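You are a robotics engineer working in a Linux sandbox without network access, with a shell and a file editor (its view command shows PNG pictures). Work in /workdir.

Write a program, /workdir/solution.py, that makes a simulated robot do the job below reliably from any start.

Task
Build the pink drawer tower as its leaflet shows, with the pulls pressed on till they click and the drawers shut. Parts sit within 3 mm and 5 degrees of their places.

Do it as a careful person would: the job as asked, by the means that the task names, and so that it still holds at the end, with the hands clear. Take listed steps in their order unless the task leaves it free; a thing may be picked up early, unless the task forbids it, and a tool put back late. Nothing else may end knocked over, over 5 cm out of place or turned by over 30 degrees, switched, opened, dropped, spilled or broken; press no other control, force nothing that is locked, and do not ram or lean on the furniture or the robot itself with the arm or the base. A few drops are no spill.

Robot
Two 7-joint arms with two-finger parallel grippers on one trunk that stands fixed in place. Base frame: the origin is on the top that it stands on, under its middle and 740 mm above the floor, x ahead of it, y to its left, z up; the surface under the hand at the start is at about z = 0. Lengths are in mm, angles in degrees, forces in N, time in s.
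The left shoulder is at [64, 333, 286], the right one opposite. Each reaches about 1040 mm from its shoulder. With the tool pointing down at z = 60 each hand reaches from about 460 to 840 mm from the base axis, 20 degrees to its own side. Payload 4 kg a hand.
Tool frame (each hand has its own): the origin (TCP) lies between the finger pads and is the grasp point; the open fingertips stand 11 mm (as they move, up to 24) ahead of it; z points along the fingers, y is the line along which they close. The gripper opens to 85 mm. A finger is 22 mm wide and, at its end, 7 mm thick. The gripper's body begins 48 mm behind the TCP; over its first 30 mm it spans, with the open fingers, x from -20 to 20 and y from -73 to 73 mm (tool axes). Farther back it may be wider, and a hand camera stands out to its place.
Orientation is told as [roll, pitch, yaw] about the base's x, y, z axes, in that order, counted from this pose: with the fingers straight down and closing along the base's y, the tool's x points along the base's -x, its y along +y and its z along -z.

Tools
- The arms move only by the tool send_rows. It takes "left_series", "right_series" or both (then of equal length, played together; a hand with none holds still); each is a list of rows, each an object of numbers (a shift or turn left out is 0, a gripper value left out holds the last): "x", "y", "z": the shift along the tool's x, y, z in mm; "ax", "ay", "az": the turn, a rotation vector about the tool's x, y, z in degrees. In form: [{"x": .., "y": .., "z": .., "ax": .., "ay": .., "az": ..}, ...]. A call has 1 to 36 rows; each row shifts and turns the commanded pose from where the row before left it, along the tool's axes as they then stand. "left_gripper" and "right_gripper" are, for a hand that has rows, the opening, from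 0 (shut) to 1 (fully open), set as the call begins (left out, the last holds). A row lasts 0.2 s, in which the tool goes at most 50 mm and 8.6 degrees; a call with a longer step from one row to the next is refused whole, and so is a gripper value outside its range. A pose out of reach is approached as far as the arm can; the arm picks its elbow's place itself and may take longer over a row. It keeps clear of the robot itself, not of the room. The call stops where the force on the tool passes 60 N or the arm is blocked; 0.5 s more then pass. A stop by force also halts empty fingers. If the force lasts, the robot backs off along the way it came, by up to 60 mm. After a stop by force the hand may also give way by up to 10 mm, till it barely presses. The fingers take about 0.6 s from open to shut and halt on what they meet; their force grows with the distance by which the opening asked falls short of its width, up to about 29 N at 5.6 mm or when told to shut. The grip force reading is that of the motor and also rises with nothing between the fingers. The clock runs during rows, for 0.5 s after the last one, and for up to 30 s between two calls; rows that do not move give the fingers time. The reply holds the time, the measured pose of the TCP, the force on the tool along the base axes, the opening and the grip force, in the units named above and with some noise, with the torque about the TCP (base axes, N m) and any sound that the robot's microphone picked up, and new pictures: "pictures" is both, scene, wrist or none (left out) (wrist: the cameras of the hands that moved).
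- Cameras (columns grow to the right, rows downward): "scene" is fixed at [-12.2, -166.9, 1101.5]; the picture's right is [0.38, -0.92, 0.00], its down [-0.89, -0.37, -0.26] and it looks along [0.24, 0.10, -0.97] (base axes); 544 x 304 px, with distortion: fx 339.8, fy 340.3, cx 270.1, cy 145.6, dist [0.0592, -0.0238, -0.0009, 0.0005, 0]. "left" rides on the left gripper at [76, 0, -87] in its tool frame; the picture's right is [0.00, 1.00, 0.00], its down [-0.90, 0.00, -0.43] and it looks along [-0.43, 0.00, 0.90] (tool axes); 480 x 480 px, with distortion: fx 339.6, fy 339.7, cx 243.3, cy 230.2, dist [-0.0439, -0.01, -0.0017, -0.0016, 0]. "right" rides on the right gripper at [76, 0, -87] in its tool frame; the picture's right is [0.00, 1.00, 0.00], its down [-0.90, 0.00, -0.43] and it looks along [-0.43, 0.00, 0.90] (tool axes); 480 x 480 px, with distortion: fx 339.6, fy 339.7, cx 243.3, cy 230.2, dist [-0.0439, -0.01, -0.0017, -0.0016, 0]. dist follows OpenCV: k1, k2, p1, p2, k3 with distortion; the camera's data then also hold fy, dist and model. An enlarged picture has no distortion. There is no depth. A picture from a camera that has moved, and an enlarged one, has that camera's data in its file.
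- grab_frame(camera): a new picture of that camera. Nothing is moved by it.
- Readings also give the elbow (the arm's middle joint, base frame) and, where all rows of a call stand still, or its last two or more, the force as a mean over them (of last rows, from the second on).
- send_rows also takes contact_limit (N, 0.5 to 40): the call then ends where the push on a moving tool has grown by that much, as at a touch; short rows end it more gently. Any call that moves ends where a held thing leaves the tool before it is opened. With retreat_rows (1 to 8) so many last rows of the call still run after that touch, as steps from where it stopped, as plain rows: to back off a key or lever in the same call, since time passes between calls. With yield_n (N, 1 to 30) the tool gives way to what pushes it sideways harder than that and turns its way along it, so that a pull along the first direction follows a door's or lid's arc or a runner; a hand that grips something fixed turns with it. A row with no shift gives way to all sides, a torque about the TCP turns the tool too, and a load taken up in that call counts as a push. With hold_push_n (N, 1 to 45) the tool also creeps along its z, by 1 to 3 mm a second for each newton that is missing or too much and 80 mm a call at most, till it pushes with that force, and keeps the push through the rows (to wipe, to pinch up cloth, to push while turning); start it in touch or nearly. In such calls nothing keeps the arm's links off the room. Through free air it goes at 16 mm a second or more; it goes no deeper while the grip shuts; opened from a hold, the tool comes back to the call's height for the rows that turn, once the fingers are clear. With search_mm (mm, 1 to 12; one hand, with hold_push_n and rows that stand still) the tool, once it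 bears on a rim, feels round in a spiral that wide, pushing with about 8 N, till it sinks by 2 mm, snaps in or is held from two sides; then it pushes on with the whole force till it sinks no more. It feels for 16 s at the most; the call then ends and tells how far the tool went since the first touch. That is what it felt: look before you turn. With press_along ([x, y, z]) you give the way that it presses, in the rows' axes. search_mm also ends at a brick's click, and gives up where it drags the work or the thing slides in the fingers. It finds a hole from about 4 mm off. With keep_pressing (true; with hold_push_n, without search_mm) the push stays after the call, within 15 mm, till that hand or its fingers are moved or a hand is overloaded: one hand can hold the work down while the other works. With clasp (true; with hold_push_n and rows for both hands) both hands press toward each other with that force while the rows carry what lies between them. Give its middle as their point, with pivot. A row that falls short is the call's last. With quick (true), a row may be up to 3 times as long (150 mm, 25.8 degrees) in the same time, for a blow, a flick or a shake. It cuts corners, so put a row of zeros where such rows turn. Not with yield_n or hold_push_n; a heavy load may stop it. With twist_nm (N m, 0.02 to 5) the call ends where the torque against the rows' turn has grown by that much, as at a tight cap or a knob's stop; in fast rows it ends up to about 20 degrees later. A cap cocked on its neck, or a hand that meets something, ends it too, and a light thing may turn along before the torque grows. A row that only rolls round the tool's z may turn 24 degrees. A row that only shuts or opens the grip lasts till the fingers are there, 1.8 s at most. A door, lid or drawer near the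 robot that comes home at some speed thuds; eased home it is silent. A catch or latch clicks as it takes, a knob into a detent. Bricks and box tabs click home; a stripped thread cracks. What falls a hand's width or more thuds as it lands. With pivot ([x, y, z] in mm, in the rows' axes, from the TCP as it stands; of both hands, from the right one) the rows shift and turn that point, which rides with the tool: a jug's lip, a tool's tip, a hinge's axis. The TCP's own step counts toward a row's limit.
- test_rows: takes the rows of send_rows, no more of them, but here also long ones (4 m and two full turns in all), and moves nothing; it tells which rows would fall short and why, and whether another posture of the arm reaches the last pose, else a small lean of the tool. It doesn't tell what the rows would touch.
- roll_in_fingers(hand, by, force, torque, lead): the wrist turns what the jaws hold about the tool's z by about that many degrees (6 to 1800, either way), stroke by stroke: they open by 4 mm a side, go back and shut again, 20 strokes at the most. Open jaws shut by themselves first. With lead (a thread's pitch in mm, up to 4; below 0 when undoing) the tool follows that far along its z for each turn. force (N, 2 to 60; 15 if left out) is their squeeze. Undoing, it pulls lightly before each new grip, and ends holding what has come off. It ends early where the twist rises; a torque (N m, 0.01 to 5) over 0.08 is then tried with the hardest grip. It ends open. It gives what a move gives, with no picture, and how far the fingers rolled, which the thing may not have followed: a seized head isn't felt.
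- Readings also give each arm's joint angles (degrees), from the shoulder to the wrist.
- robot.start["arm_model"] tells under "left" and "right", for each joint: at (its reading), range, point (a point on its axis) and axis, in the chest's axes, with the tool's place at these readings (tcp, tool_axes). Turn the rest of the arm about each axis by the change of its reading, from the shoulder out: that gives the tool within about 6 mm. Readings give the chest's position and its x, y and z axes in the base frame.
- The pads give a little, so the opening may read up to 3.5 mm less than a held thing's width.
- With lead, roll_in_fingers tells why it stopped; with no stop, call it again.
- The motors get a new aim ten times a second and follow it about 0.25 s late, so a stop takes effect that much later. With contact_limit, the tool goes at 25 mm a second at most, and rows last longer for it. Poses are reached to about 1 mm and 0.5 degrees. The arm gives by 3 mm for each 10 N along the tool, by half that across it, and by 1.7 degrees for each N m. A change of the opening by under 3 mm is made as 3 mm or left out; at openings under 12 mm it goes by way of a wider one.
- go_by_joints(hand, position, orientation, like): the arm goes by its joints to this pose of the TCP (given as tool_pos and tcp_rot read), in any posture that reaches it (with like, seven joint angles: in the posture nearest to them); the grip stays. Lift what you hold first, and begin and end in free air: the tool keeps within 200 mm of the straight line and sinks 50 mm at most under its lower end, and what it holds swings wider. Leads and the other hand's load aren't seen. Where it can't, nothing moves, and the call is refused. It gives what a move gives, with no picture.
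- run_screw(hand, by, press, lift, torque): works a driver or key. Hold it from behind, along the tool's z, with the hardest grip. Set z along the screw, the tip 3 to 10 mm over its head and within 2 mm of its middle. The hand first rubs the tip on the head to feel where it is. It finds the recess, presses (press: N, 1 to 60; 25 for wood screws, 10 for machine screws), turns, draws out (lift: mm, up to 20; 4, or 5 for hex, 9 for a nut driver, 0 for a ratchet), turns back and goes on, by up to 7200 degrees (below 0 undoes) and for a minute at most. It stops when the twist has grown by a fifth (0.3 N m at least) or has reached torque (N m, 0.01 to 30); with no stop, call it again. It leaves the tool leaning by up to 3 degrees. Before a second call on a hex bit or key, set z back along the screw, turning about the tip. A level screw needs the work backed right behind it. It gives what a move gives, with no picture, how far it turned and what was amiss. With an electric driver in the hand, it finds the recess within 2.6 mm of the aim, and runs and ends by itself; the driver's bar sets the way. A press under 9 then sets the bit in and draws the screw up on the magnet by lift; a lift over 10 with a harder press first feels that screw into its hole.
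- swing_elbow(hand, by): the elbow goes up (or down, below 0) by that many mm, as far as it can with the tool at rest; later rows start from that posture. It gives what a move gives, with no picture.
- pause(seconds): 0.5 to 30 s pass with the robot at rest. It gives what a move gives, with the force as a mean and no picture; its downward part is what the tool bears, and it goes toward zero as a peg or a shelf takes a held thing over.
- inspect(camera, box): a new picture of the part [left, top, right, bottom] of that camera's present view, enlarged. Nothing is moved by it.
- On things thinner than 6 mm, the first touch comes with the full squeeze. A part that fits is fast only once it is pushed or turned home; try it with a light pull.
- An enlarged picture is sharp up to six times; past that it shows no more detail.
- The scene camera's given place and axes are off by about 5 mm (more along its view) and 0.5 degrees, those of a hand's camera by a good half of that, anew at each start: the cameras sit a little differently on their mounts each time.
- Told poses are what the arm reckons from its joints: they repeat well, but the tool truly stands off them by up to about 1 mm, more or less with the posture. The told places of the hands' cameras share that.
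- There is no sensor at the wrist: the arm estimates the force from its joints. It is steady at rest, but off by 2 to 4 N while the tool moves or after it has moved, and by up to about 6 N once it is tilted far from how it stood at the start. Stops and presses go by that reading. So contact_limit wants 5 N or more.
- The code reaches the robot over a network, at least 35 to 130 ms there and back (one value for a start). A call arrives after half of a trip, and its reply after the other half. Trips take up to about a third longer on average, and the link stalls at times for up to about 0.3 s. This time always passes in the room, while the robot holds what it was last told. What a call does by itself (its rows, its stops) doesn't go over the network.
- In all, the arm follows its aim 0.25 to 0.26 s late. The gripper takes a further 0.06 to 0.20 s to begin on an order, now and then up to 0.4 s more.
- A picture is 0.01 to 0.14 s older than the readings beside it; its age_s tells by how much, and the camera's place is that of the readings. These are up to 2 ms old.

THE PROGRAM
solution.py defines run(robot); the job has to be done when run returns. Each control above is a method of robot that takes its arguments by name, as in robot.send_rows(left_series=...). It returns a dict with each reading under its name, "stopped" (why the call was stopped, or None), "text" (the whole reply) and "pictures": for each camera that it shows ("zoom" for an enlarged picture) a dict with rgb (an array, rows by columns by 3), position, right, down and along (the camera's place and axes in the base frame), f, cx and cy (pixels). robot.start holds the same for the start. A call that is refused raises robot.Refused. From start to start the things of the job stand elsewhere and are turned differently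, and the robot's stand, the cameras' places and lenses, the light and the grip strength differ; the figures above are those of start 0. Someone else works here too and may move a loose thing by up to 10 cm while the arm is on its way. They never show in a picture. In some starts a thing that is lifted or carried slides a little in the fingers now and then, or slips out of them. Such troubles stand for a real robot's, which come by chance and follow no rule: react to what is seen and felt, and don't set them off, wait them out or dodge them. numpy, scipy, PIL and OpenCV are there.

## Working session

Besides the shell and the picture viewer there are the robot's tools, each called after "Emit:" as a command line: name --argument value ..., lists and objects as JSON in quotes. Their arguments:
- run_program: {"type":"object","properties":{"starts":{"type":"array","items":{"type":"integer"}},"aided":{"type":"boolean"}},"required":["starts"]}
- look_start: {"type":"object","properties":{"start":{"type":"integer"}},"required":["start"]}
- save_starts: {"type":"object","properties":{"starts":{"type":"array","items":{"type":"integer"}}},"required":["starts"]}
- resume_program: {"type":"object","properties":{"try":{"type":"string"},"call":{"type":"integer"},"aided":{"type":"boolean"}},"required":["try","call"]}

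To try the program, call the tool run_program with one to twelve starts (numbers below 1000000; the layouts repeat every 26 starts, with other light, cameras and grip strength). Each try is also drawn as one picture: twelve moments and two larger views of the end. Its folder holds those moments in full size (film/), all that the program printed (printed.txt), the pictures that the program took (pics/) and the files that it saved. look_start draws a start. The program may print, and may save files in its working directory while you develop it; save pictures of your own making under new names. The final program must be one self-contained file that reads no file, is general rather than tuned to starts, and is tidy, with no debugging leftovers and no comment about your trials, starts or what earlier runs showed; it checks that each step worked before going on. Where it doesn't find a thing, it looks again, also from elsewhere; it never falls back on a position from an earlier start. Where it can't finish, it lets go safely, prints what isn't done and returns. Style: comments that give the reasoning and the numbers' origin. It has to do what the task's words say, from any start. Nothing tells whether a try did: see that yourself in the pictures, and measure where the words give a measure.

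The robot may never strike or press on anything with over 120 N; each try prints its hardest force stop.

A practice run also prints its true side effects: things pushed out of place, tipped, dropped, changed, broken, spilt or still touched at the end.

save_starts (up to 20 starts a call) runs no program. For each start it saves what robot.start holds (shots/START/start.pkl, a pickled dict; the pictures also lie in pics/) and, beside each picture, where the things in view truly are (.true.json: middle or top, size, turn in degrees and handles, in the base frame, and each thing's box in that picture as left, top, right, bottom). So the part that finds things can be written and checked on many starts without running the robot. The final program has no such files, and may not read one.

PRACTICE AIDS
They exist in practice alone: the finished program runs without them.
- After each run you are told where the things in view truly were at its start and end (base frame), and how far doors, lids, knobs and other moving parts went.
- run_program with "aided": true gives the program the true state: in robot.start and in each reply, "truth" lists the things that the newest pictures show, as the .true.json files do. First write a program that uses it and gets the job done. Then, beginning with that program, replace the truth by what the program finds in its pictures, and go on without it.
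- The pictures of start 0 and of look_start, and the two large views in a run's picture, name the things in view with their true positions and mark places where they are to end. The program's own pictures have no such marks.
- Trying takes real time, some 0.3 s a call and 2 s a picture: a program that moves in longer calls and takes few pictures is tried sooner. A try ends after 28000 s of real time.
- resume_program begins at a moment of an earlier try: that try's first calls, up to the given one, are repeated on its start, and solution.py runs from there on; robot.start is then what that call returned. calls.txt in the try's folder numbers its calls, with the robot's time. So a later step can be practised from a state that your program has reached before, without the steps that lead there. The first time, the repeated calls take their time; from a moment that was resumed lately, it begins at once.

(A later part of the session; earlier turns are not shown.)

View /workdir/tmp/m.png

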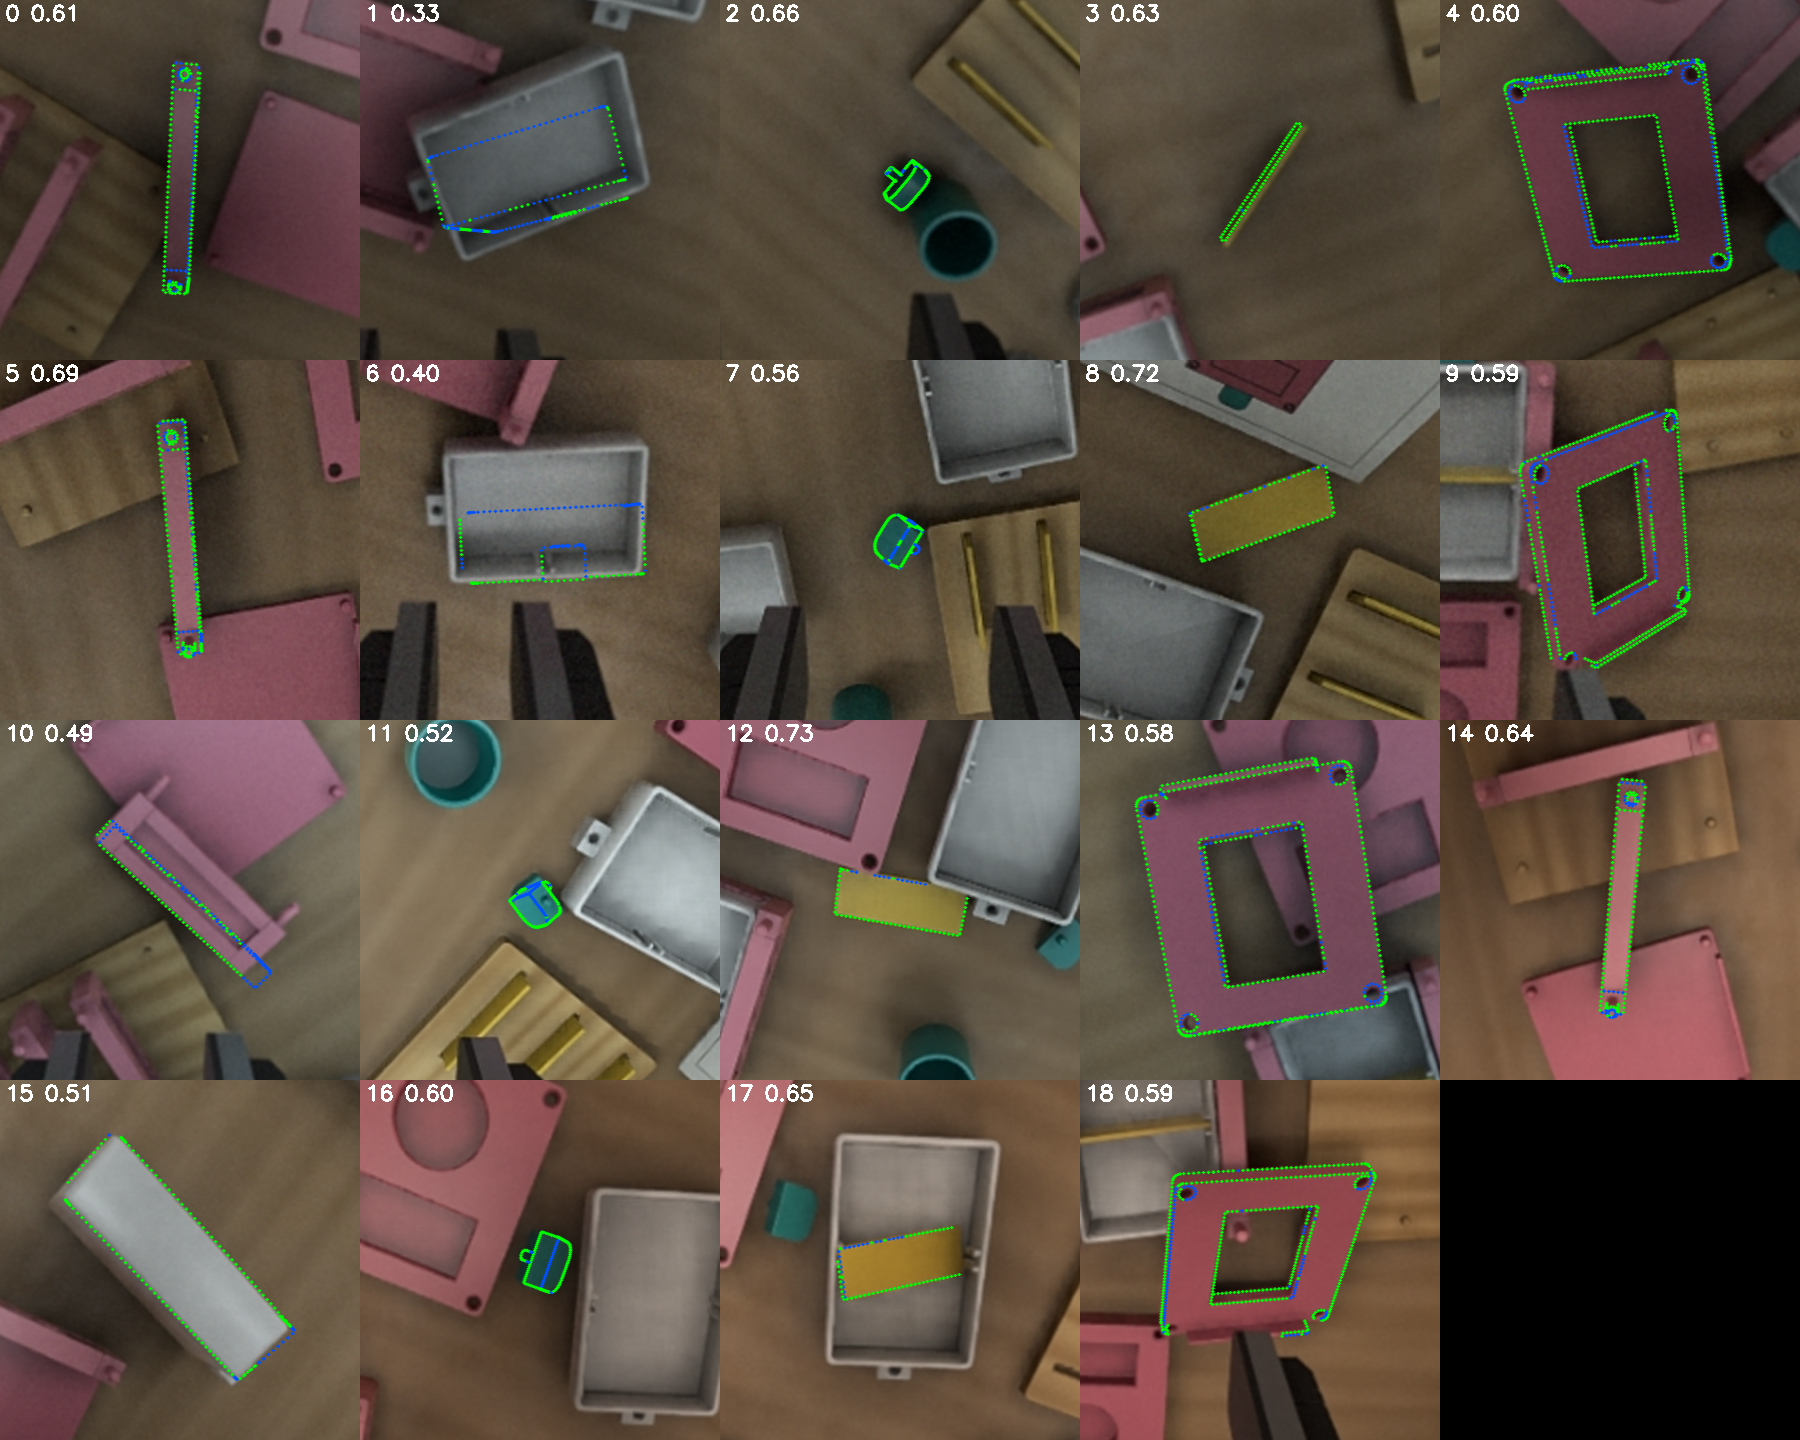

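```bash
cd /workdir && ls && wc -l src/*.py && cat src/52_hunt.py && cat t27.py
```

```text
build.sh
data.py
dev.py
e1.py
e2.py
e3.py
e4.py
e5.py
e6.py
e7.py
e8.py
ed.py
explib.py
f001_tower0.jpg
lg
log.txt
mont.py
pics
pk.py
runs
shots
sm
solution.py
src
st.py
start0
t1.py
t10.py
t11.py
t12.py
t13.py
t14.py
t15.py
t16.py
t17.py
t18.py
t19.py
t2.py
t20.py
t21.py
t22.py
t23.py
t24.py
t25.py
t26.py
t27.py
t3.py
t4.py
t5.py
t6.py
t7.py
t8.py
t9.py
tmp
    13 src/00_head.py
    98 src/10_frames.py
   233 src/20_shapes.py
   359 src/30_vision.py
   324 src/40_robot.py
   188 src/45_find.py
   160 src/50_world.py
    91 src/52_hunt.py
   200 src/55_grips.py
   162 src/60_travel.py
   125 src/65_survey.py
   270 src/66_track.py
   140 src/70_hands.py
   180 src/80_job.py
   111 src/90_dev.py
  2654 total


# ------------------------------------------------------------------ parts that have fallen


class Traces:
    """What one picture shows of a part that may lie anyhow: its colour, and the patches and edges that nothing known accounts for."""

    def __init__(self, world, part, picture):
        self.picture, colour, known = picture, part.shape.colour, world.known([part])
        coloured = cv2.morphologyEx(np.uint8(picture.colour(colour) > 0.3), cv2.MORPH_OPEN, disc(1))
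        taken, lines = world.relief.covers(picture), np.zeros_like(coloured)
        for other in (p for p in known if picture.within(picture.project(p.middle), -100) and p.kind in KIT):
            if other.shape.colour == colour:
                for box in apply(other.pose, corners(other.shape.boxes + [[-1.5], [1.5]])):
                    fill(taken, picture.project(box), 1)
                o = Outline(other.members, other.pose, picture, [p.solid for p in known if 0 < norm(p.middle - other.middle) < 100])
                for uv, scale in zip(np.int32(o.uv + 0.5), o.scale):
                    cv2.circle(lines, uv, int(1.5 * scale + 1), 1, -1)
        shown = np.uint8(picture.open_view())
        self.patches = cv2.morphologyEx(coloured & shown & (1 - taken), cv2.MORPH_OPEN, disc(1))
        edges = np.uint8(picture.edges()[0] > H['edge']) & cv2.dilate(coloured, disc(2)) & shown & (1 - lines)
        self.far = [cv2.distanceTransform(1 - mask, cv2.DIST_L2, 3) for mask in (coloured | (1 - shown), self.patches, edges)]
        self.scale = picture.f[0] / norm(part.middle - picture.pose[:3, 3])

    def gain(self, reach):
        """For each pixel: what speaks for a point of the part's edges lying there, give or take `reach` mm."""
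        colour, patch, edge = (np.minimum(far / max(reach * self.scale, 2), 1) for far in self.far)
        return np.pad((H['patch'] * (1 - patch) + H['line'] * (1 - edge) - H['out'] * colour)[1:-1, 1:-1], 1)


H = dict(edge=0.3, patch=1.0, line=1.0, out=2.0, gap=0.3, n=40000, keep=1200, rounds=12, count=12)


def stray_poses(world, part, pictures, doubt):
    """The few poses, turned any way and about `doubt` mm from where the part was thought to be, that best account for its traces.
    Many random poses are tried, and the better ones are jiggled in ever smaller steps."""
    shape, dice, radius = part.shape, np.random.default_rng(0), part.shape.radius
    traces = [Traces(world, part, picture) for picture in pictures]
    terrain = Terrain(world.solids([part]), part.middle, 3 * doubt + 2 * radius, 2.0)
    points = np.float32(shape.edges[np.searchsorted(np.cumsum(shape.edges[:, 14]), np.linspace(0, 0.99, 70) * shape.edges[:, 14].sum()), :3])

    def worth(poses, gains):
        cloud = points @ poses[:, :3, :3].transpose(0, 2, 1) + poses[:, None, :3, 3]
        gap = terrain.headroom(poses, shape.hull[::4], 0)  # it rests on something, and isn't sunk into it
        return np.mean([sample(gain, t.picture.project(cloud)).mean(1) for t, gain in zip(traces, gains)], axis=0) - H['gap'] * ramp(abs(gap), 3, 25)

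    def jiggled(poses, mm, degrees):
        step = np.tile(np.eye(4), (len(poses), 1, 1))
        step[:, :3, :3] = Rotation.from_rotvec(degrees * dice.normal(size=(len(poses), 3)), degrees=True).as_matrix()
        step[:, :3, 3] = mm * dice.normal(size=(len(poses), 3))
        return poses @ shift(*shape.middle) @ step @ shift(*-shape.middle)

    # Each pose puts some point of the part on a spot at which all pictures show a patch. Half of them lie about level on some face.
    spots = part.middle + dice.normal(size=(200000, 3)) * [0.6 * doubt + 0.4 * radius, 0.6 * doubt + 0.4 * radius, 0]
    spots[:, 2] = dice.uniform(0, 1, len(spots)) * (terrain.heights.max() + radius)
    odds = 1e-4 + np.prod([0.02 + sample(np.float32(t.patches), t.picture.project(spots)) for t in traces], axis=0)
    count = H['n']
    faces = Rotation.from_rotvec(dice.uniform(0, 2 * np.pi, (count, 1)) * Z) * Rotation.create_group('O')[dice.integers(24, size=count)]
    poses = np.tile(np.eye(4), (count, 1, 1))
    poses[:, :3, :3] = faces.as_matrix()
    poses = jiggled(poses, 0, dice.choice([4, 25], (count, 1)))
    poses[:, :3, 3] = dice.choice(spots, count, p=odds / odds.sum()) - (poses[:, :3, :3] @ dice.choice(points, count)[..., None])[..., 0]
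    for share, keep in ((0.2, H['keep']), (0.1, H['keep'] // 2), (0.05, H['keep'] // 4)):
        gains = [t.gain(share * radius) for t in traces]
        worths = np.concatenate([worth(some, gains) for some in np.array_split(poses, len(poses) // 2000 + 1)])
        poses, worths = poses[np.argsort(-worths)[:keep]], -np.sort(-worths)[:keep]
        for _ in range(H['rounds'] * H['keep'] // keep):
            size = share * dice.uniform(0, 0.6, (keep, 1))
            trials = jiggled(poses, size * radius, np.degrees(size))
            values = worth(trials, gains)
            poses[values > worths], worths = trials[values > worths], np.maximum(values, worths)
    kept = []
    for pose in poses[np.argsort(-worths)]:
        if len(kept) < H['count'] and all(tree.query(apply(pose, shape.hull))[0].max() > 0.1 * radius + 1 for _, tree in kept):
            kept.append((tidy(pose), spatial.cKDTree(apply(pose, shape.edges[:, :3]))))
    return [pose for pose, _ in kept]


def fit_any(world, part, pictures, doubt):
    """The best fit to a part that may lie any way. Turned round or over it looks much the same, so those ways are tried too,
    and the right way up is favoured a little."""
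    others, reach, middle = world.solids([part]), 2 + part.shape.radius / 15, shift(*part.shape.middle)

    def best(poses):
        fits = [best_fit(part.members, pose, pictures, (5, 5, 5, 10, 10, 10), others, shift(*(pose @ middle)[:3, 3]),
                         {k: (reach, reach / 3) for k in range(3)}, 1) for pose in poses]
        return max(fits, key=lambda f: f.merit + 0.1 * abs(f.merit) * f.pose[2, 2] - 100 * (Part(part.kind, f.pose).bottom < -8))

    pose = best(stray_poses(world, part, pictures, doubt)).pose
    return best([pose @ middle @ turn(Z, yaw) @ turn(X, flip) @ inv(middle) for yaw in range(0, 360, 90) for flip in (0, 180)])
from dev import *
import re, pk, sys, time
from scipy import spatial
from scipy.spatial.transform import Rotation
S.log = lambda *a: None
def cases():
    for run in ('026_start60', '026_start67', '026_start70', '026_start62'):
        ck = 0
        for l in open(glob.glob(f'runs/{run}*')[0] + '/log.txt'):
            t = l[l.find(']') + 1:].strip()
            if t.startswith('=== checkpoint'): ck = int(t.split()[2]); first = True
            if t.startswith('PLAN'): at = [float(x) for x in re.findall(r'-?\d+\.?\d*', t)[:3]]
            if t.startswith('NOTE drop') and first:
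                first = False
                yield run, ck, float(l[l.find(']') - 6:l.find(']')]), t.split()[2], at, [float(x) for x in re.findall(r'-?\d+\.?\d*', t)]
def setup(run, ck, t, kind, at, six, n=2):
    job = state(run, ck); w = job.world
    part = min((p for p in w.loose if p.kind == kind), key=lambda p: S.norm(p.middle - at)); part.lost = True
    part.pose = S.nudge(six); part.pose = S.shift(z=-part.bottom) @ part.pose
    pics = []
    for f in pk.between(run, t, t + 40, True)[:n]:
        arm = job.rig.arms['right' in f]; p = load(f, arm.mount)
        p.blinds = [(p.told @ S.inv(arm.told_camera), S.finger_blinds(o)) for o in (14, 36)] + [(np.eye(4), job.rig.trunk)]; p.arm = arm; pics.append(p)
    return job, part, pics
if __name__ == '__main__':
    ims = []
    for k, c in enumerate(cases()):
        if len(sys.argv) > 1 and str(k) not in sys.argv[1:]: continue
        job, part, pics = setup(*c); t = time.time()
        fit = S.fit_any(job.world, part, pics, 100)
        print(k, c[0], c[3], fit and (round(fit.match, 2), round(fit.merit), S.Part(part.kind, fit.pose).middle, fit.pose[2, :3]), round(time.time() - t, 1), flush=True)
        if fit:
            p = pics[0]; im = overlay(p, part.members, fit.pose, job.world.solids(), 2); u = np.clip(2 * p.project(S.Part(part.kind, fit.pose).middle), 180, 780).astype(int)
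            im = np.ascontiguousarray(im[u[1] - 180:u[1] + 180, u[0] - 180:u[0] + 180]); cv2.putText(im, f'{k} {fit.match:.2f}', (5, 20), 0, .7, (255, 255, 255), 2); ims.append(im)
    while len(ims) % 5: ims.append(0 * ims[0])
    cv2.imwrite('tmp/m.png', np.vstack([np.hstack(ims[i:i + 5]) for i in range(0, len(ims), 5)]))
```

```bash
cd /workdir && cat src/66_track.py && cat src/45_find.py
```

```text
# ------------------------------------------------------------------ close looks

# The share of a part's edges that a close look finds: over SURE if it is there, and over CLEAR only if it also lies as supposed.
SURE, CLEAR = 0.4, 0.58


class Watch:
    """Measures parts from near by, and finds again those that have gone."""

    def __init__(self, scout):
        self.scout, self.pilot, self.world, self.rig = scout, scout.pilot, scout.world, scout.rig

    def lookout(self, arm, tool, parts, least, spot):
        """Takes the hand, turned as `tool`, to a place near that pose and at least so much higher,
        from which the parts' edges best tell where the `spot` is."""
        terrain, pose, others = self.world.terrain(tool[:3, 3], 500, 2.0), parts[0].pose, self.world.solids(parts)
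        away = unit((tool[:3, :3] @ [-1, 0, -0.3]) * [1, 1, 0])
        back = unit(Z - tool[:3, 2])
        offsets = np.array([a * away + b * np.cross(Z, away) + c * back / back[2]
                            for a in (-35, 0, 35, 70, 105) for b in (-80, -40, 0, 40, 80) for c in least + np.array([0, 40, 85])])
        poses = np.array([shift(*offset) @ tool for offset in offsets])
        views = np.array([arm.foresee(at) for at in poses])
        fit = (terrain.headroom(poses, arm.points, 6) > arm.air - 3) & (self.world.reach(arm, poses)[1] > 3)
        fit &= [view.within(view.project(spot + 20 * np.r_[np.eye(3)[:2], -np.eye(3)[:2]])).all() for view in views]
        doubts = []
        for offset, view in zip(offsets[fit], views[fit]):
            o = Outline(members_of(parts, pose), pose, view, others)
            J = o.gradient(pose, flat(*spot))
            # An edge that is far from the spot tells less: the part may lean, and the camera's errors grow across its view.
            trust = 0.5 * o.firmness / (1 + (norm(apply(pose, o.points) - spot) / 50) ** 2)
            H = J.T * trust @ J + np.diag(1 / np.square([5, 5, 2, 0.5, 0.5, 5]))
            # A degree of turn counts as a millimetre, and the arm errs by about 1 mm in 500 on its way from there.
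            doubts.append(np.diag(np.linalg.inv(H)) @ [1, 1, 0.3, 0, 0, 1] + (norm(offset) / 500) ** 2)
        for k in np.argsort(doubts)[:3]:
            log('    lookout', np.round(offsets[fit][k]), round(doubts[k] ** 0.5, 2))  # dev
            with contextlib.suppress(NoWay):
                return self.pilot.go(arm, poses[fit][k], tool)
        self.pilot.go(arm, self.pilot.above(arm, tool, least + 30), tool)

    def refit(self, part, pictures, loose=False):
        """The best fit of close pictures to a part that lies as it did, or nearly so if it is `loose`."""
        others = self.world.solids([part])
        angle = 24 if part.kind == 'pull' else 6
        fits = [fit_resting(p, pictures, others, 8, angle, (4, 15) if loose else (0.6, 0.2), 2) for p in turnings(part)]
        fit = max(fits, key=merit)
        log_fit('see_' + part.kind, fit)  # dev
        log('    merits', [round(merit(f)) for f in fits], 'moved', np.round(six_of(inv(part.pose) @ fit.pose), 1))  # dev
        return fit

    def study(self, part, arms=None):
        """Two close looks from different sides, which tell how a part lies even if it leans on something or has fallen over."""
        pictures, poses, arms = [], [], arms or self.rig.free_arms
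        while len(poses) < 2:
            arm = self.pilot.view(arms, part.middle, 150 + part.shape.radius, unlike=poses, slant=18)
            if arm is None:
                break
            arms = [arm]
            poses.append(arm.pose)
            pictures.append(look_at(arm, around(part)))
        if not pictures:
            return False
        fit = self.refit(part, pictures, loose=True)
        odd = fit.match < CLEAR and fit_any(part, pictures, self.world.known([part]))
        if odd:  # dev
            log_fit('any_' + part.kind, odd)  # dev
            log('    NOTE any', round(fit.merit), round(odd.merit), np.round(odd.pose[2], 2))  # dev
        if odd and odd.merit > 1.2 * fit.merit and odd.match > fit.match:
            fit = odd
        if fit.match > SURE:
            part.pose = fit.pose
            part.pose = settled(part, self.world.floor(part))
        return fit.match > SURE

    def examine(self, part, arm, tool):
        """A look at a part on the way to taking it."""
        self.lookout(arm, tool, [part], 70, part.middle)
        fit = self.refit(part, [look_at(arm, around(part))])
        if fit.match > (SURE + CLEAR) / 2:
            part.pose = fit.pose
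        elif not self.study(part, [arm]):
            part.lost = True
            raise Setback(f'a {part.kind} is not where it was')

    def recount(self, pictures):
        """Checks the loose parts that the pictures should show, and looks in them for all that are lost."""
        world = self.world
        for part in [p for p in world.loose if p.kind in KIT and len(best_views(pictures, p, 2)) == 2]:
            fit = fit_resting(part, best_views(pictures, part, 2), world.solids([part]))
            part.lost = fit.seen > 2 * part.shape.radius and fit.match < 0.3
            log('    NOTE recount', part.kind, round(fit.match, 2)) if part.lost else None  # dev
        for found in search({p.kind for p in world.parts if p.lost}, pictures, [p for p in world.known() if p.kind in KIT], rests=ALL_RESTS):
            part = min((p for p in world.parts if p.lost and p.kind == found.kind), key=lambda p: norm(p.middle - found.middle), default=None)
            if part:
                log('  refound', part.kind, np.round(six_of(part.pose)), '->', np.round(six_of(found.pose)))  # dev
                part.pose, part.lost = found.pose, False
        self.scout.add_holders(pictures)

    def refind(self, part):
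        """Looks for a part that isn't where it was: near by first, then all over the table."""
        world, pictures = self.world, []
        centre = np.r_[part.middle[:2], 0]
        nodes = sorted(self.scout.nodes, key=lambda n: norm(n - centre))
        for spots in ([centre, centre], nodes[:4], nodes[4:12], nodes[12:]):
            poses, fresh = [], []
            for spot in filter(world.relief.near_table, spots):
                arm = self.pilot.view(self.rig.free_arms, spot, 380, unlike=poses[-1:], slant=10)
                if arm:
                    poses.append(arm.pose)
                    fresh.append(arm.snap())
            pictures += fresh
            if fresh:
                self.recount(pictures)
            if part.lost and fresh:  # it may lean on something, or lie on the tower
                part.pose = shift(*(centre - part.middle)) @ part.pose
                fit = fit_any(part, best_views(pictures, part, 2), world.known(), 120)
                part.pose, part.lost = (fit.pose, False) if fit else (part.pose, True)
                log('    NOTE stray', fit and (round(fit.match, 2), np.round(six_of(fit.pose))))  # dev
            part.lost = part.lost or not self.study(part)
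            if not part.lost:
                return
        raise Setback(f'a {part.kind} is nowhere to be seen')

    def in_hand(self, arm, least=0.0):
        """Measures how the held part sits; a change of less than `least` mm and degrees is taken for the picture's error.
        The pads leave it free only to slide between them and to turn about their line."""
        part, prior, others = arm.held, arm.pose @ arm.grasp, self.world.solids()
        picture = look_at(arm, apply(prior, corners(part.shape.bounds[None] + [[-10], [10]])[0]))
        picture.blinds = arm.blinds(arm.pose, load=False)
        pads = arm.pose @ shift(z=tip_ahead(arm.width) - 8)

        def trial(by, spread, spans, count):
            start = shift(*pads[:3, :3] @ by) @ prior
            return best_fit(part.members, start, [picture], spread, others, shift(*pads[:3, :3] @ by) @ pads, spans, count)

        fit = trial([0, 0, 0], (3, 1, 3, 1, 5, 1), {0: (1, 1), 1: (1.5, 0.75), 2: (1, 1)}, 2)
        y = np.clip(apply(inv(pads) @ fit.pose @ inv(prior), pads[:3, 3])[1], -1.5, 1.5)
        # Things behind the part have edges too, so the less likely a slide, the better it has to fit. Most go straight down.
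        for gain, by, spread, spans in (
                (0.02, [0, y, 8], (2, 0.6, 10, 1, 3, 1), {0: (3, 1), 2: (11, 1), 4: (4, 2)}),
                (0.05, [0, y, 0], (4, 0.6, 4, 1, 6, 1), {0: (8, 1), 2: (8, 1), 4: (12, 2)}),
                (0.10, [0, y, 0], (9, 0.6, 9, 1, 15, 1), {0: (24, 1.5), 2: (18, 1.5), 4: (28, 3)})):
            if gain < 0.1 or fit.match < SURE:
                slid = trial(by, spread, spans, 4)
                fit = slid if slid.match > fit.match + gain else fit
        change = six_of(inv(pads) @ fit.pose @ inv(prior) @ pads)
        log_fit('hand_' + part.kind, fit)  # dev
        log('    slid', np.round(change, 2))  # dev
        if fit.match > 0.25 and abs(change).max() > least:
            arm.grasp = inv(arm.pose) @ fit.pose

    def frame(self):
        """The tower's uppermost pink parts. All have a little play, so those lower down tell less about the next seat."""
        return [p for p in self.world.tower if p.shape.colour == 'pink'][-3:]

    def locate(self, pictures):
        """Measures where the tower stands now; it is light and slides at any touch."""
        base, frame = self.world.tower[0], self.frame()
        level = flat(*base.pose[:2, 3], 0, yaw_of(base.pose))
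        fit = best_fit(members_of(frame, base.pose), level, pictures, (8, 8, 1, 0.25, 0.25, 8), self.world.solids(frame),
                       level @ shift(z=frame[-1].middle[2]), {0: (9, 1.5), 1: (9, 1.5), 5: (6, 1)})
        log_fit('tower', fit)  # dev
        log('    tower moved', np.round(six_of(inv(base.pose @ shift(z=frame[-1].middle[2])) @ fit.pose @ shift(z=frame[-1].middle[2])), 2))  # dev
        if fit.seen < 80:
            return
        base.lost = fit.match < 0.33
        if base.lost:
            raise Setback('the tower is not where it was')
        self.world.move(base, fit.pose)

    def refind_tower(self):
        """Looks for the tower up to 12 cm and 45 degrees from where it stood."""
        world, base, frame = self.world, self.world.tower[0], self.frame()
        spot = frame[-1].middle
        arm = self.pilot.view(self.rig.free_arms, spot, 330)
        if arm is None:
            raise Setback('the tower is out of sight')
        members, pictures = members_of(frame, base.pose), [arm.snap()]
        loose = [p for p in world.loose if p.shape.colour == 'pink']
        fits = [best_fit(members, base.pose @ turn(Z, yaw), pictures, (150, 150, 1, 0.25, 0.25, 30), (), shift(*spot),
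                         {0: (120, 4), 1: (120, 4), 5: (5, 5)}, 3) for yaw in range(-45, 46, 15)]
        fit = max((f for f in fits if not any(map(Part('base', f.pose).overlaps, loose))), key=merit, default=None)
        if fit is None or fit.match < SURE:
            raise Setback('the tower is nowhere to be seen')
        log_fit('tower', fit)  # dev
        log('    NOTE tower refound', np.round(six_of(inv(base.pose) @ fit.pose), 1))  # dev
        world.move(base, fit.pose)
        base.lost = False

    def measure_drawer(self, drawer, pictures):
        """A drawer may be drawn out, and has a millimetre of play to either side."""
        base = self.world.tower[0]
        riders = [p for p in self.world.riders(drawer) if p in self.world.tower]
        centred = base.pose @ shift(*apply(inv(base.pose), drawer.pose[:3, 3]) * [0, 1, 1])
        fit = best_fit(members_of(riders, drawer.pose), centred, pictures, (0.5, 5, 0.2, 0.1, 0.1, 0.4), self.world.solids(riders),
                       centred, {1: (10, 1)})
        log_fit('host', fit)  # dev
        log('    drawer at', np.round(six_of(inv(base.pose) @ fit.pose), 2))  # dev
        if fit.match > 0.25:
            self.world.move(drawer, fit.pose)

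    def sight(self, arm, seat):
        """Measures the held part and its seat from one place, so that the arm's and the camera's errors cancel."""
        host, spot = seat.host, seat.goal[:3, 3] + seat.entry * Z
        self.lookout(arm, seat.goal @ inv(arm.grasp), [host] if host.kind == 'drawer' else self.frame(), seat.entry + 25, spot)
        self.in_hand(arm)
        pictures = [look_at(arm, np.vstack([around(p) for p in self.frame()]))]
        self.locate(pictures)
        if host.kind == 'drawer':
            self.measure_drawer(host, pictures + [look_at(arm, seat.goal[:3, 3] + corners(np.array([[[-25, -25, 0], [25, 25, 20]]]))[0])])

    def sits(self, arm, part, seat):
        """Whether a picture shows the part in its seat. A plate hides the walls that it would be measured against,
        but its pegs leave it no play: if it lies level and low enough, it tells where the tower is."""
        plate, wide = part.kind in ('shelf', 'top'), [arm.snap()]
        if not plate:
            self.locate(wide)
        if seat.host.kind == 'drawer':
            self.measure_drawer(seat.host, wide)
        close = [look_at(arm, around(part))] if part.shape.radius < 20 else wide
        reach = 8 if plate else 3
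        along = 0.3 if part.kind == 'divider' else reach  # a divider's ends are hidden, and the drawer's sides leave it no play
        fit = best_fit(part.members, seat.goal, close, (along, reach, 2, 2, 2, 3), self.world.solids([part]), seat.goal,
                       {0: (along, 1), 1: (reach, 1)}, 2)
        miss = seat.miss(fit.pose)
        log_fit('check_' + part.kind, fit)  # dev
        log('    CHECK', part.kind, np.round(miss, 2))  # dev
        if fit.match < SURE or norm(miss[:3] * [3 / reach, 3 / reach, 1]) > 2.8 or norm(miss[3:]) > 4:
            return False
        if part.kind == 'pull':  # the pull of the storey below has much the same outline, but leaves the white lug bare
            lug = apply(seat.goal, [(x, -3.5, 0.5) for x in range(-7, 8)])
            uv = close[0].project(lug[~hidden(lug, close[0].pose[:3, 3], self.world.solids([part]))])
            if len(uv) and sample(close[0].colour('white') - close[0].colour('teal'), uv).mean() > 0:
                return False
        shifted = seat.goal @ flat(*miss[:2], 0, miss[5])
        if plate:
            self.world.move(seat.host, shifted @ inv(seat.place))
        part.pose = shifted if part.kind == 'drawer' else seat.goal
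        return True

    def check(self, arm, part, seat):
        """Looks whether a part sits in its seat; a doubt gets more looks from other sides."""
        world, poses = self.world, []
        part.pose, part.seat = seat.goal, seat
        with contextlib.suppress(NoWay):
            self.lookout(arm, arm.aim, [part] + [seat.host] * (seat.host.kind == 'drawer'), 25, part.middle)
        while arm:
            with contextlib.suppress(Setback):
                if self.sits(arm, part, seat):
                    return
            poses.append(arm.pose)
            arm = len(poses) < 3 and self.pilot.view(self.rig.free_arms, part.middle, 220, unlike=poses)
        part.seat, world.tower = None, [p for p in world.tower if p is not part]
        part.lost = not self.study(part)
        raise Setback(f'the {part.kind} does not sit right')

    def audit(self, arm):
        """Nothing holds the uppermost walls down, so a knock may have taken one off."""
        for wall in [p for p in self.frame() if p.kind == 'wall' and self.world.floor(p) < p.top - 12]:
            self.check(arm, wall, wall.seat)

    def face(self, drawer):
        """Measures a drawer from the front, for the parts above hide it."""
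        base = self.world.tower[0]
        arm = self.pilot.view(self.rig.arms, apply(drawer.pose, [0, -60, 20]), 220, tool_at(yaw_of(base.pose) + 90, -22))
        if arm:
            picture = arm.snap()
            self.locate([picture])
            self.measure_drawer(drawer, [picture])


# ------------------------------------------------------------------ finding the parts

KIT = dict(base=1, wall=6, drawer=3, pull=3, divider=3, shelf=2, top=1, cup=1)


def lying(kind, rotation):
    """The pose of a part that is turned so and touches the table."""
    return shift(z=-apply(rotation, SHAPES[kind].hull)[:, 2].min()) @ rotation


# The ways in which the parts lie about. Walls stand in a rack 8 mm high and dividers in slots 4 mm above the table.
# A pull leans on its stem (30 degrees follow from its sizes) or stands on its flat back.
RESTS = {kind: [np.eye(4)] for kind in SHAPES}
RESTS.update(wall=[shift(z=8)], divider=[shift(z=4)], pull=[lying('pull', turn(X, a)) for a in (30.4, -90)])

# The ways in which a part can be laid on the bare table to be taken anew.
STOPS = {**RESTS, 'wall': [np.eye(4)], 'divider': [np.eye(4)]}

# All ways in which a part may lie after a fall.
FALLS = dict(wall=[(Z, 0), (Y, 90), (Y, -90)], divider=[(Z, 0), (X, 90), (X, -90)],
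             pull=[(X, 180), (Y, 90), (Y, -90), (X, 90)], cup=[(X, 90), (X, 180)])
ALL_RESTS = {kind: RESTS[kind] + [lying(kind, turn(*way)) for way in FALLS.get(kind, [])] for kind in SHAPES}


class Part:
    def __init__(self, kind, pose):
        self.kind, self.shape, self.pose = kind, SHAPES[kind], pose
        self.seat, self.lost = None, False  # where it is built in; whether its pose is only a guess

    @property
    def members(self):
        return [(self.shape, np.eye(4))]

    @property
    def solid(self):
        return self.pose, self.shape.boxes

    @property
    def middle(self):
        return apply(self.pose, self.shape.middle)

    @property
    def top(self):
        return apply(self.pose, self.shape.hull)[:, 2].max()

    @property
    def bottom(self):
        return apply(self.pose, self.shape.hull)[:, 2].min()

    def overlaps(self, other):
        """Whether the two fill the same space, as two readings of one thing do."""
        return any(np.mean(box_distance(apply(inv(b.pose) @ a.pose, a.shape.edges[::3, :3]), b.shape.bounds[None]) < -0.5) > 0.1
                   for a, b in ((self, other), (other, self))) or norm(self.middle - other.middle) < 10


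def as_it_lies(part):
    """The part's pose, turned as it is, with its middle over the origin and touching the table."""
    return shift(*-part.middle[:2], -part.bottom) @ part.pose


def members_of(parts, pose):
    """Parts that move as one, with their places in the frame `pose`."""
    return [(part.shape, inv(pose) @ part.pose) for part in parts]


def steepness(picture, points):
    """The cosine of the angle between the view and the vertical."""
    return unit(picture.pose[:3, 3] - points)[..., 2]


def best_views(pictures, part, count):
    """The pictures that show the part most fully and most steeply."""
    points = apply(part.pose, part.shape.edges[::5, :3])
    worth = np.array([p.shows(points)[1].mean() ** 3 * steepness(p, part.middle) ** 2 for p in pictures])
    return [pictures[k] for k in np.argsort(-worth)[:count] if worth[k] > 0.2]


def plan_view(pictures, colour, level, corner, cells, cell):
    """A map of a colour at some height, rows along y; the steeper a view, the more it counts."""
    total, weight = np.zeros((2, cells[1], cells[0]), np.float32)
    for picture in pictures:
        uv, shown = picture.ground(level, corner, cells, cell)
        total += shown * cv2.remap(picture.colour(colour), uv, None, cv2.INTER_LINEAR)
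        weight += shown
    return total / np.maximum(weight, 1e-3)


def stencil(kind, pose, cell):
    """The part seen from above, counting for it, in a border of 6 mm that counts against it."""
    shape = SHAPES[kind]
    half = int(norm(apply(pose, shape.edges[:, :3])[:, :2]).max() / cell) + 5
    mask = np.zeros((2 * half + 1,) * 2, np.uint8)
    for box in apply(pose, corners(shape.boxes)):
        fill(mask, box[:, :2] / cell + half, 1)
    border = cv2.dilate(mask, disc(6 / cell)) - mask
    return np.float32(mask / mask.sum() - border / border.sum())


def hunches(kind, rest, pictures, low, high, cell=2.0):
    """Poses between the corners low and high at which the kind's colour has its outline, the likeliest first."""
    shape = SHAPES[kind]
    level = np.percentile(apply(rest, shape.edges[:, :3])[:, 2], 60)
    view = plan_view(pictures, shape.colour, level, low, np.int32((high - low) / cell), cell)
    yaws = np.arange(0, 180, 6) if shape.radius > 35 else [0]
    best, which = np.full(view.shape, -1, np.float32), np.zeros(view.shape)
    for yaw in yaws:
        score = cv2.filter2D(view, -1, stencil(kind, turn(Z, yaw) @ rest, cell), borderType=cv2.BORDER_CONSTANT)
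        which[score > best], best = yaw, np.maximum(best, score)
    rows, cols = np.nonzero((best > 0.22) & (best >= ndimage.maximum_filter(best, int(40 / cell))))
    return [flat(low[0] + cell * c, low[1] + cell * r, 0, which[r, c]) @ rest
            for r, c in sorted(zip(rows, cols), key=lambda rc: -best[rc])[:KIT[kind] + 4]]


def settled(part, floor=0.0):
    """The pose of the part in the nearest way of resting on the table or on a `floor` over it, unless it leans on something."""
    pose, middle = part.pose, part.shape.middle
    if part.kind == 'cup' and abs(pose[2, 2]) < 0.98:  # a cup may be rolled at will, so its x is made level
        pose = pose @ turn(Z, np.degrees(np.arctan2(-pose[2, 0], pose[2, 1])))
    rests = [shift(z=z) @ rest for rest in ALL_RESTS[part.kind] for z in (0, floor)]
    for rest in sorted(rests, key=lambda r: abs(apply(r, middle)[2] - part.middle[2])):
        if rest[2, :3] @ pose[2, :3] > np.cos(np.radians(6)) and abs(apply(rest, middle)[2] - part.middle[2]) < 4:
            level = turn(Z, yaw_of(pose @ inv(rest))) @ rest
            return shift(*(part.middle - apply(level, middle))[:2]) @ level
    return shift(z=-part.bottom * (part.bottom < 3)) @ pose


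def fit_resting(part, pictures, others=(), reach=6.0, angle=4.0, play=(0.05, 0.05), count=1):
    """Fits a part that has kept its way of lying, but for the `play` in its height and its tilt."""
    step, prior = max(1.5, reach / 8), settled(part)
    spans = {0: (reach, step), 1: (reach, step)}
    if play[0] > 2:
        spans[2] = (2 * play[0], play[0] / 2)
    if part.kind != 'cup' or abs(prior[2, 2]) < 0.98:
        spans[5] = (angle, max(70 / part.shape.radius, angle / 12))
    axes = shift(*apply(prior, part.shape.middle))
    return best_fit(part.members, prior, pictures, (20, 20, play[0], play[1], play[1], 20), others, axes, spans, count)


def merit(fit):
    return fit.merit


def turnings(part):
    """The part's pose turned in all ways that look alike from above."""
    upright = part.pose[2, 2] > 0.98 and part.kind != 'pull'
    pivot, ends = (part.pose[:3, 3], [0]) if upright else (part.middle, [0, 180])
    yaws = dict(wall=ends, divider=ends, cup=ends, pull=range(0, 360, 45)).get(part.kind, range(0, 360, 90))
    return [Part(part.kind, shift(*pivot) @ turn(Z, yaw) @ shift(*-pivot) @ part.pose) for yaw in yaws]


def confirm(part, pictures, doubt):
    """Moves a hunch onto the part and gives the merit of that; 0 if the pictures don't bear it out."""
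    views, angle = best_views(pictures, part, 3), 24 if part.kind == 'pull' else 4
    if not views:
        return 0
    fits = [max((fit_resting(p, views[:1], reach=6 + part.shape.radius / 8, angle=angle) for p in turnings(part)), key=merit)]
    if fits[0].match < 0.33:
        return 0
    part.pose = fits[0].pose
    # The cameras' mounts may be off, so each picture gets a fit of its own. A print on a leaflet
    # stands higher than the table, so that the views disagree on its place.
    fits += [fit_resting(part, [view], reach=doubt) for view in views[1:]]
    agree = [norm(apply(f.pose, part.shape.middle) - part.middle) < doubt + 2 for f in fits]
    part.match = np.mean(np.multiply(agree, [f.match for f in fits]))
    return np.mean(np.multiply(agree, [merit(f) for f in fits])) if part.match > 0.3 else 0


def search(kinds, pictures, known, doubt=6.0, rests=RESTS):
    """Parts of these kinds that the pictures show besides the known ones, no more than the kit has."""
    spots = np.array([p.on_level(p.size * [0.5, 0.35], 0)[:2] for p in pictures])
    low, high = np.maximum(spots.min(0) - 220, [-40, -1000]), spots.max(0) + 220
    guesses = [Part(kind, pose) for kind in kinds for rest in rests[kind] for pose in hunches(kind, rest, pictures, low, high)]
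    guesses = [(confirm(part, pictures, doubt), part) for part in guesses if not any(map(part.overlaps, known))]
    found = []
    for worth, part in sorted(guesses, key=lambda g: -g[0]):
        if worth > 0 and sum(p.kind == part.kind for p in known + found) < KIT[part.kind] and not any(map(part.overlaps, known + found)):
            found.append(part)
    return found


def find_board(dividers, pictures):
    """The board has the table's colour, so it is looked for by its edges, round the dividers that stand in it."""
    middle = np.mean([d.pose[:3, 3] for d in dividers], axis=0)
    boards = [Part('board', flat(*middle[:2], 0, yaw_of(dividers[0].pose) + yaw)) for yaw in (0, 180)]
    fits = [fit_resting(board, best_views(pictures, board, 3), [d.solid for d in dividers]) for board in boards]
    return Part('board', max(fits, key=merit).pose)
```

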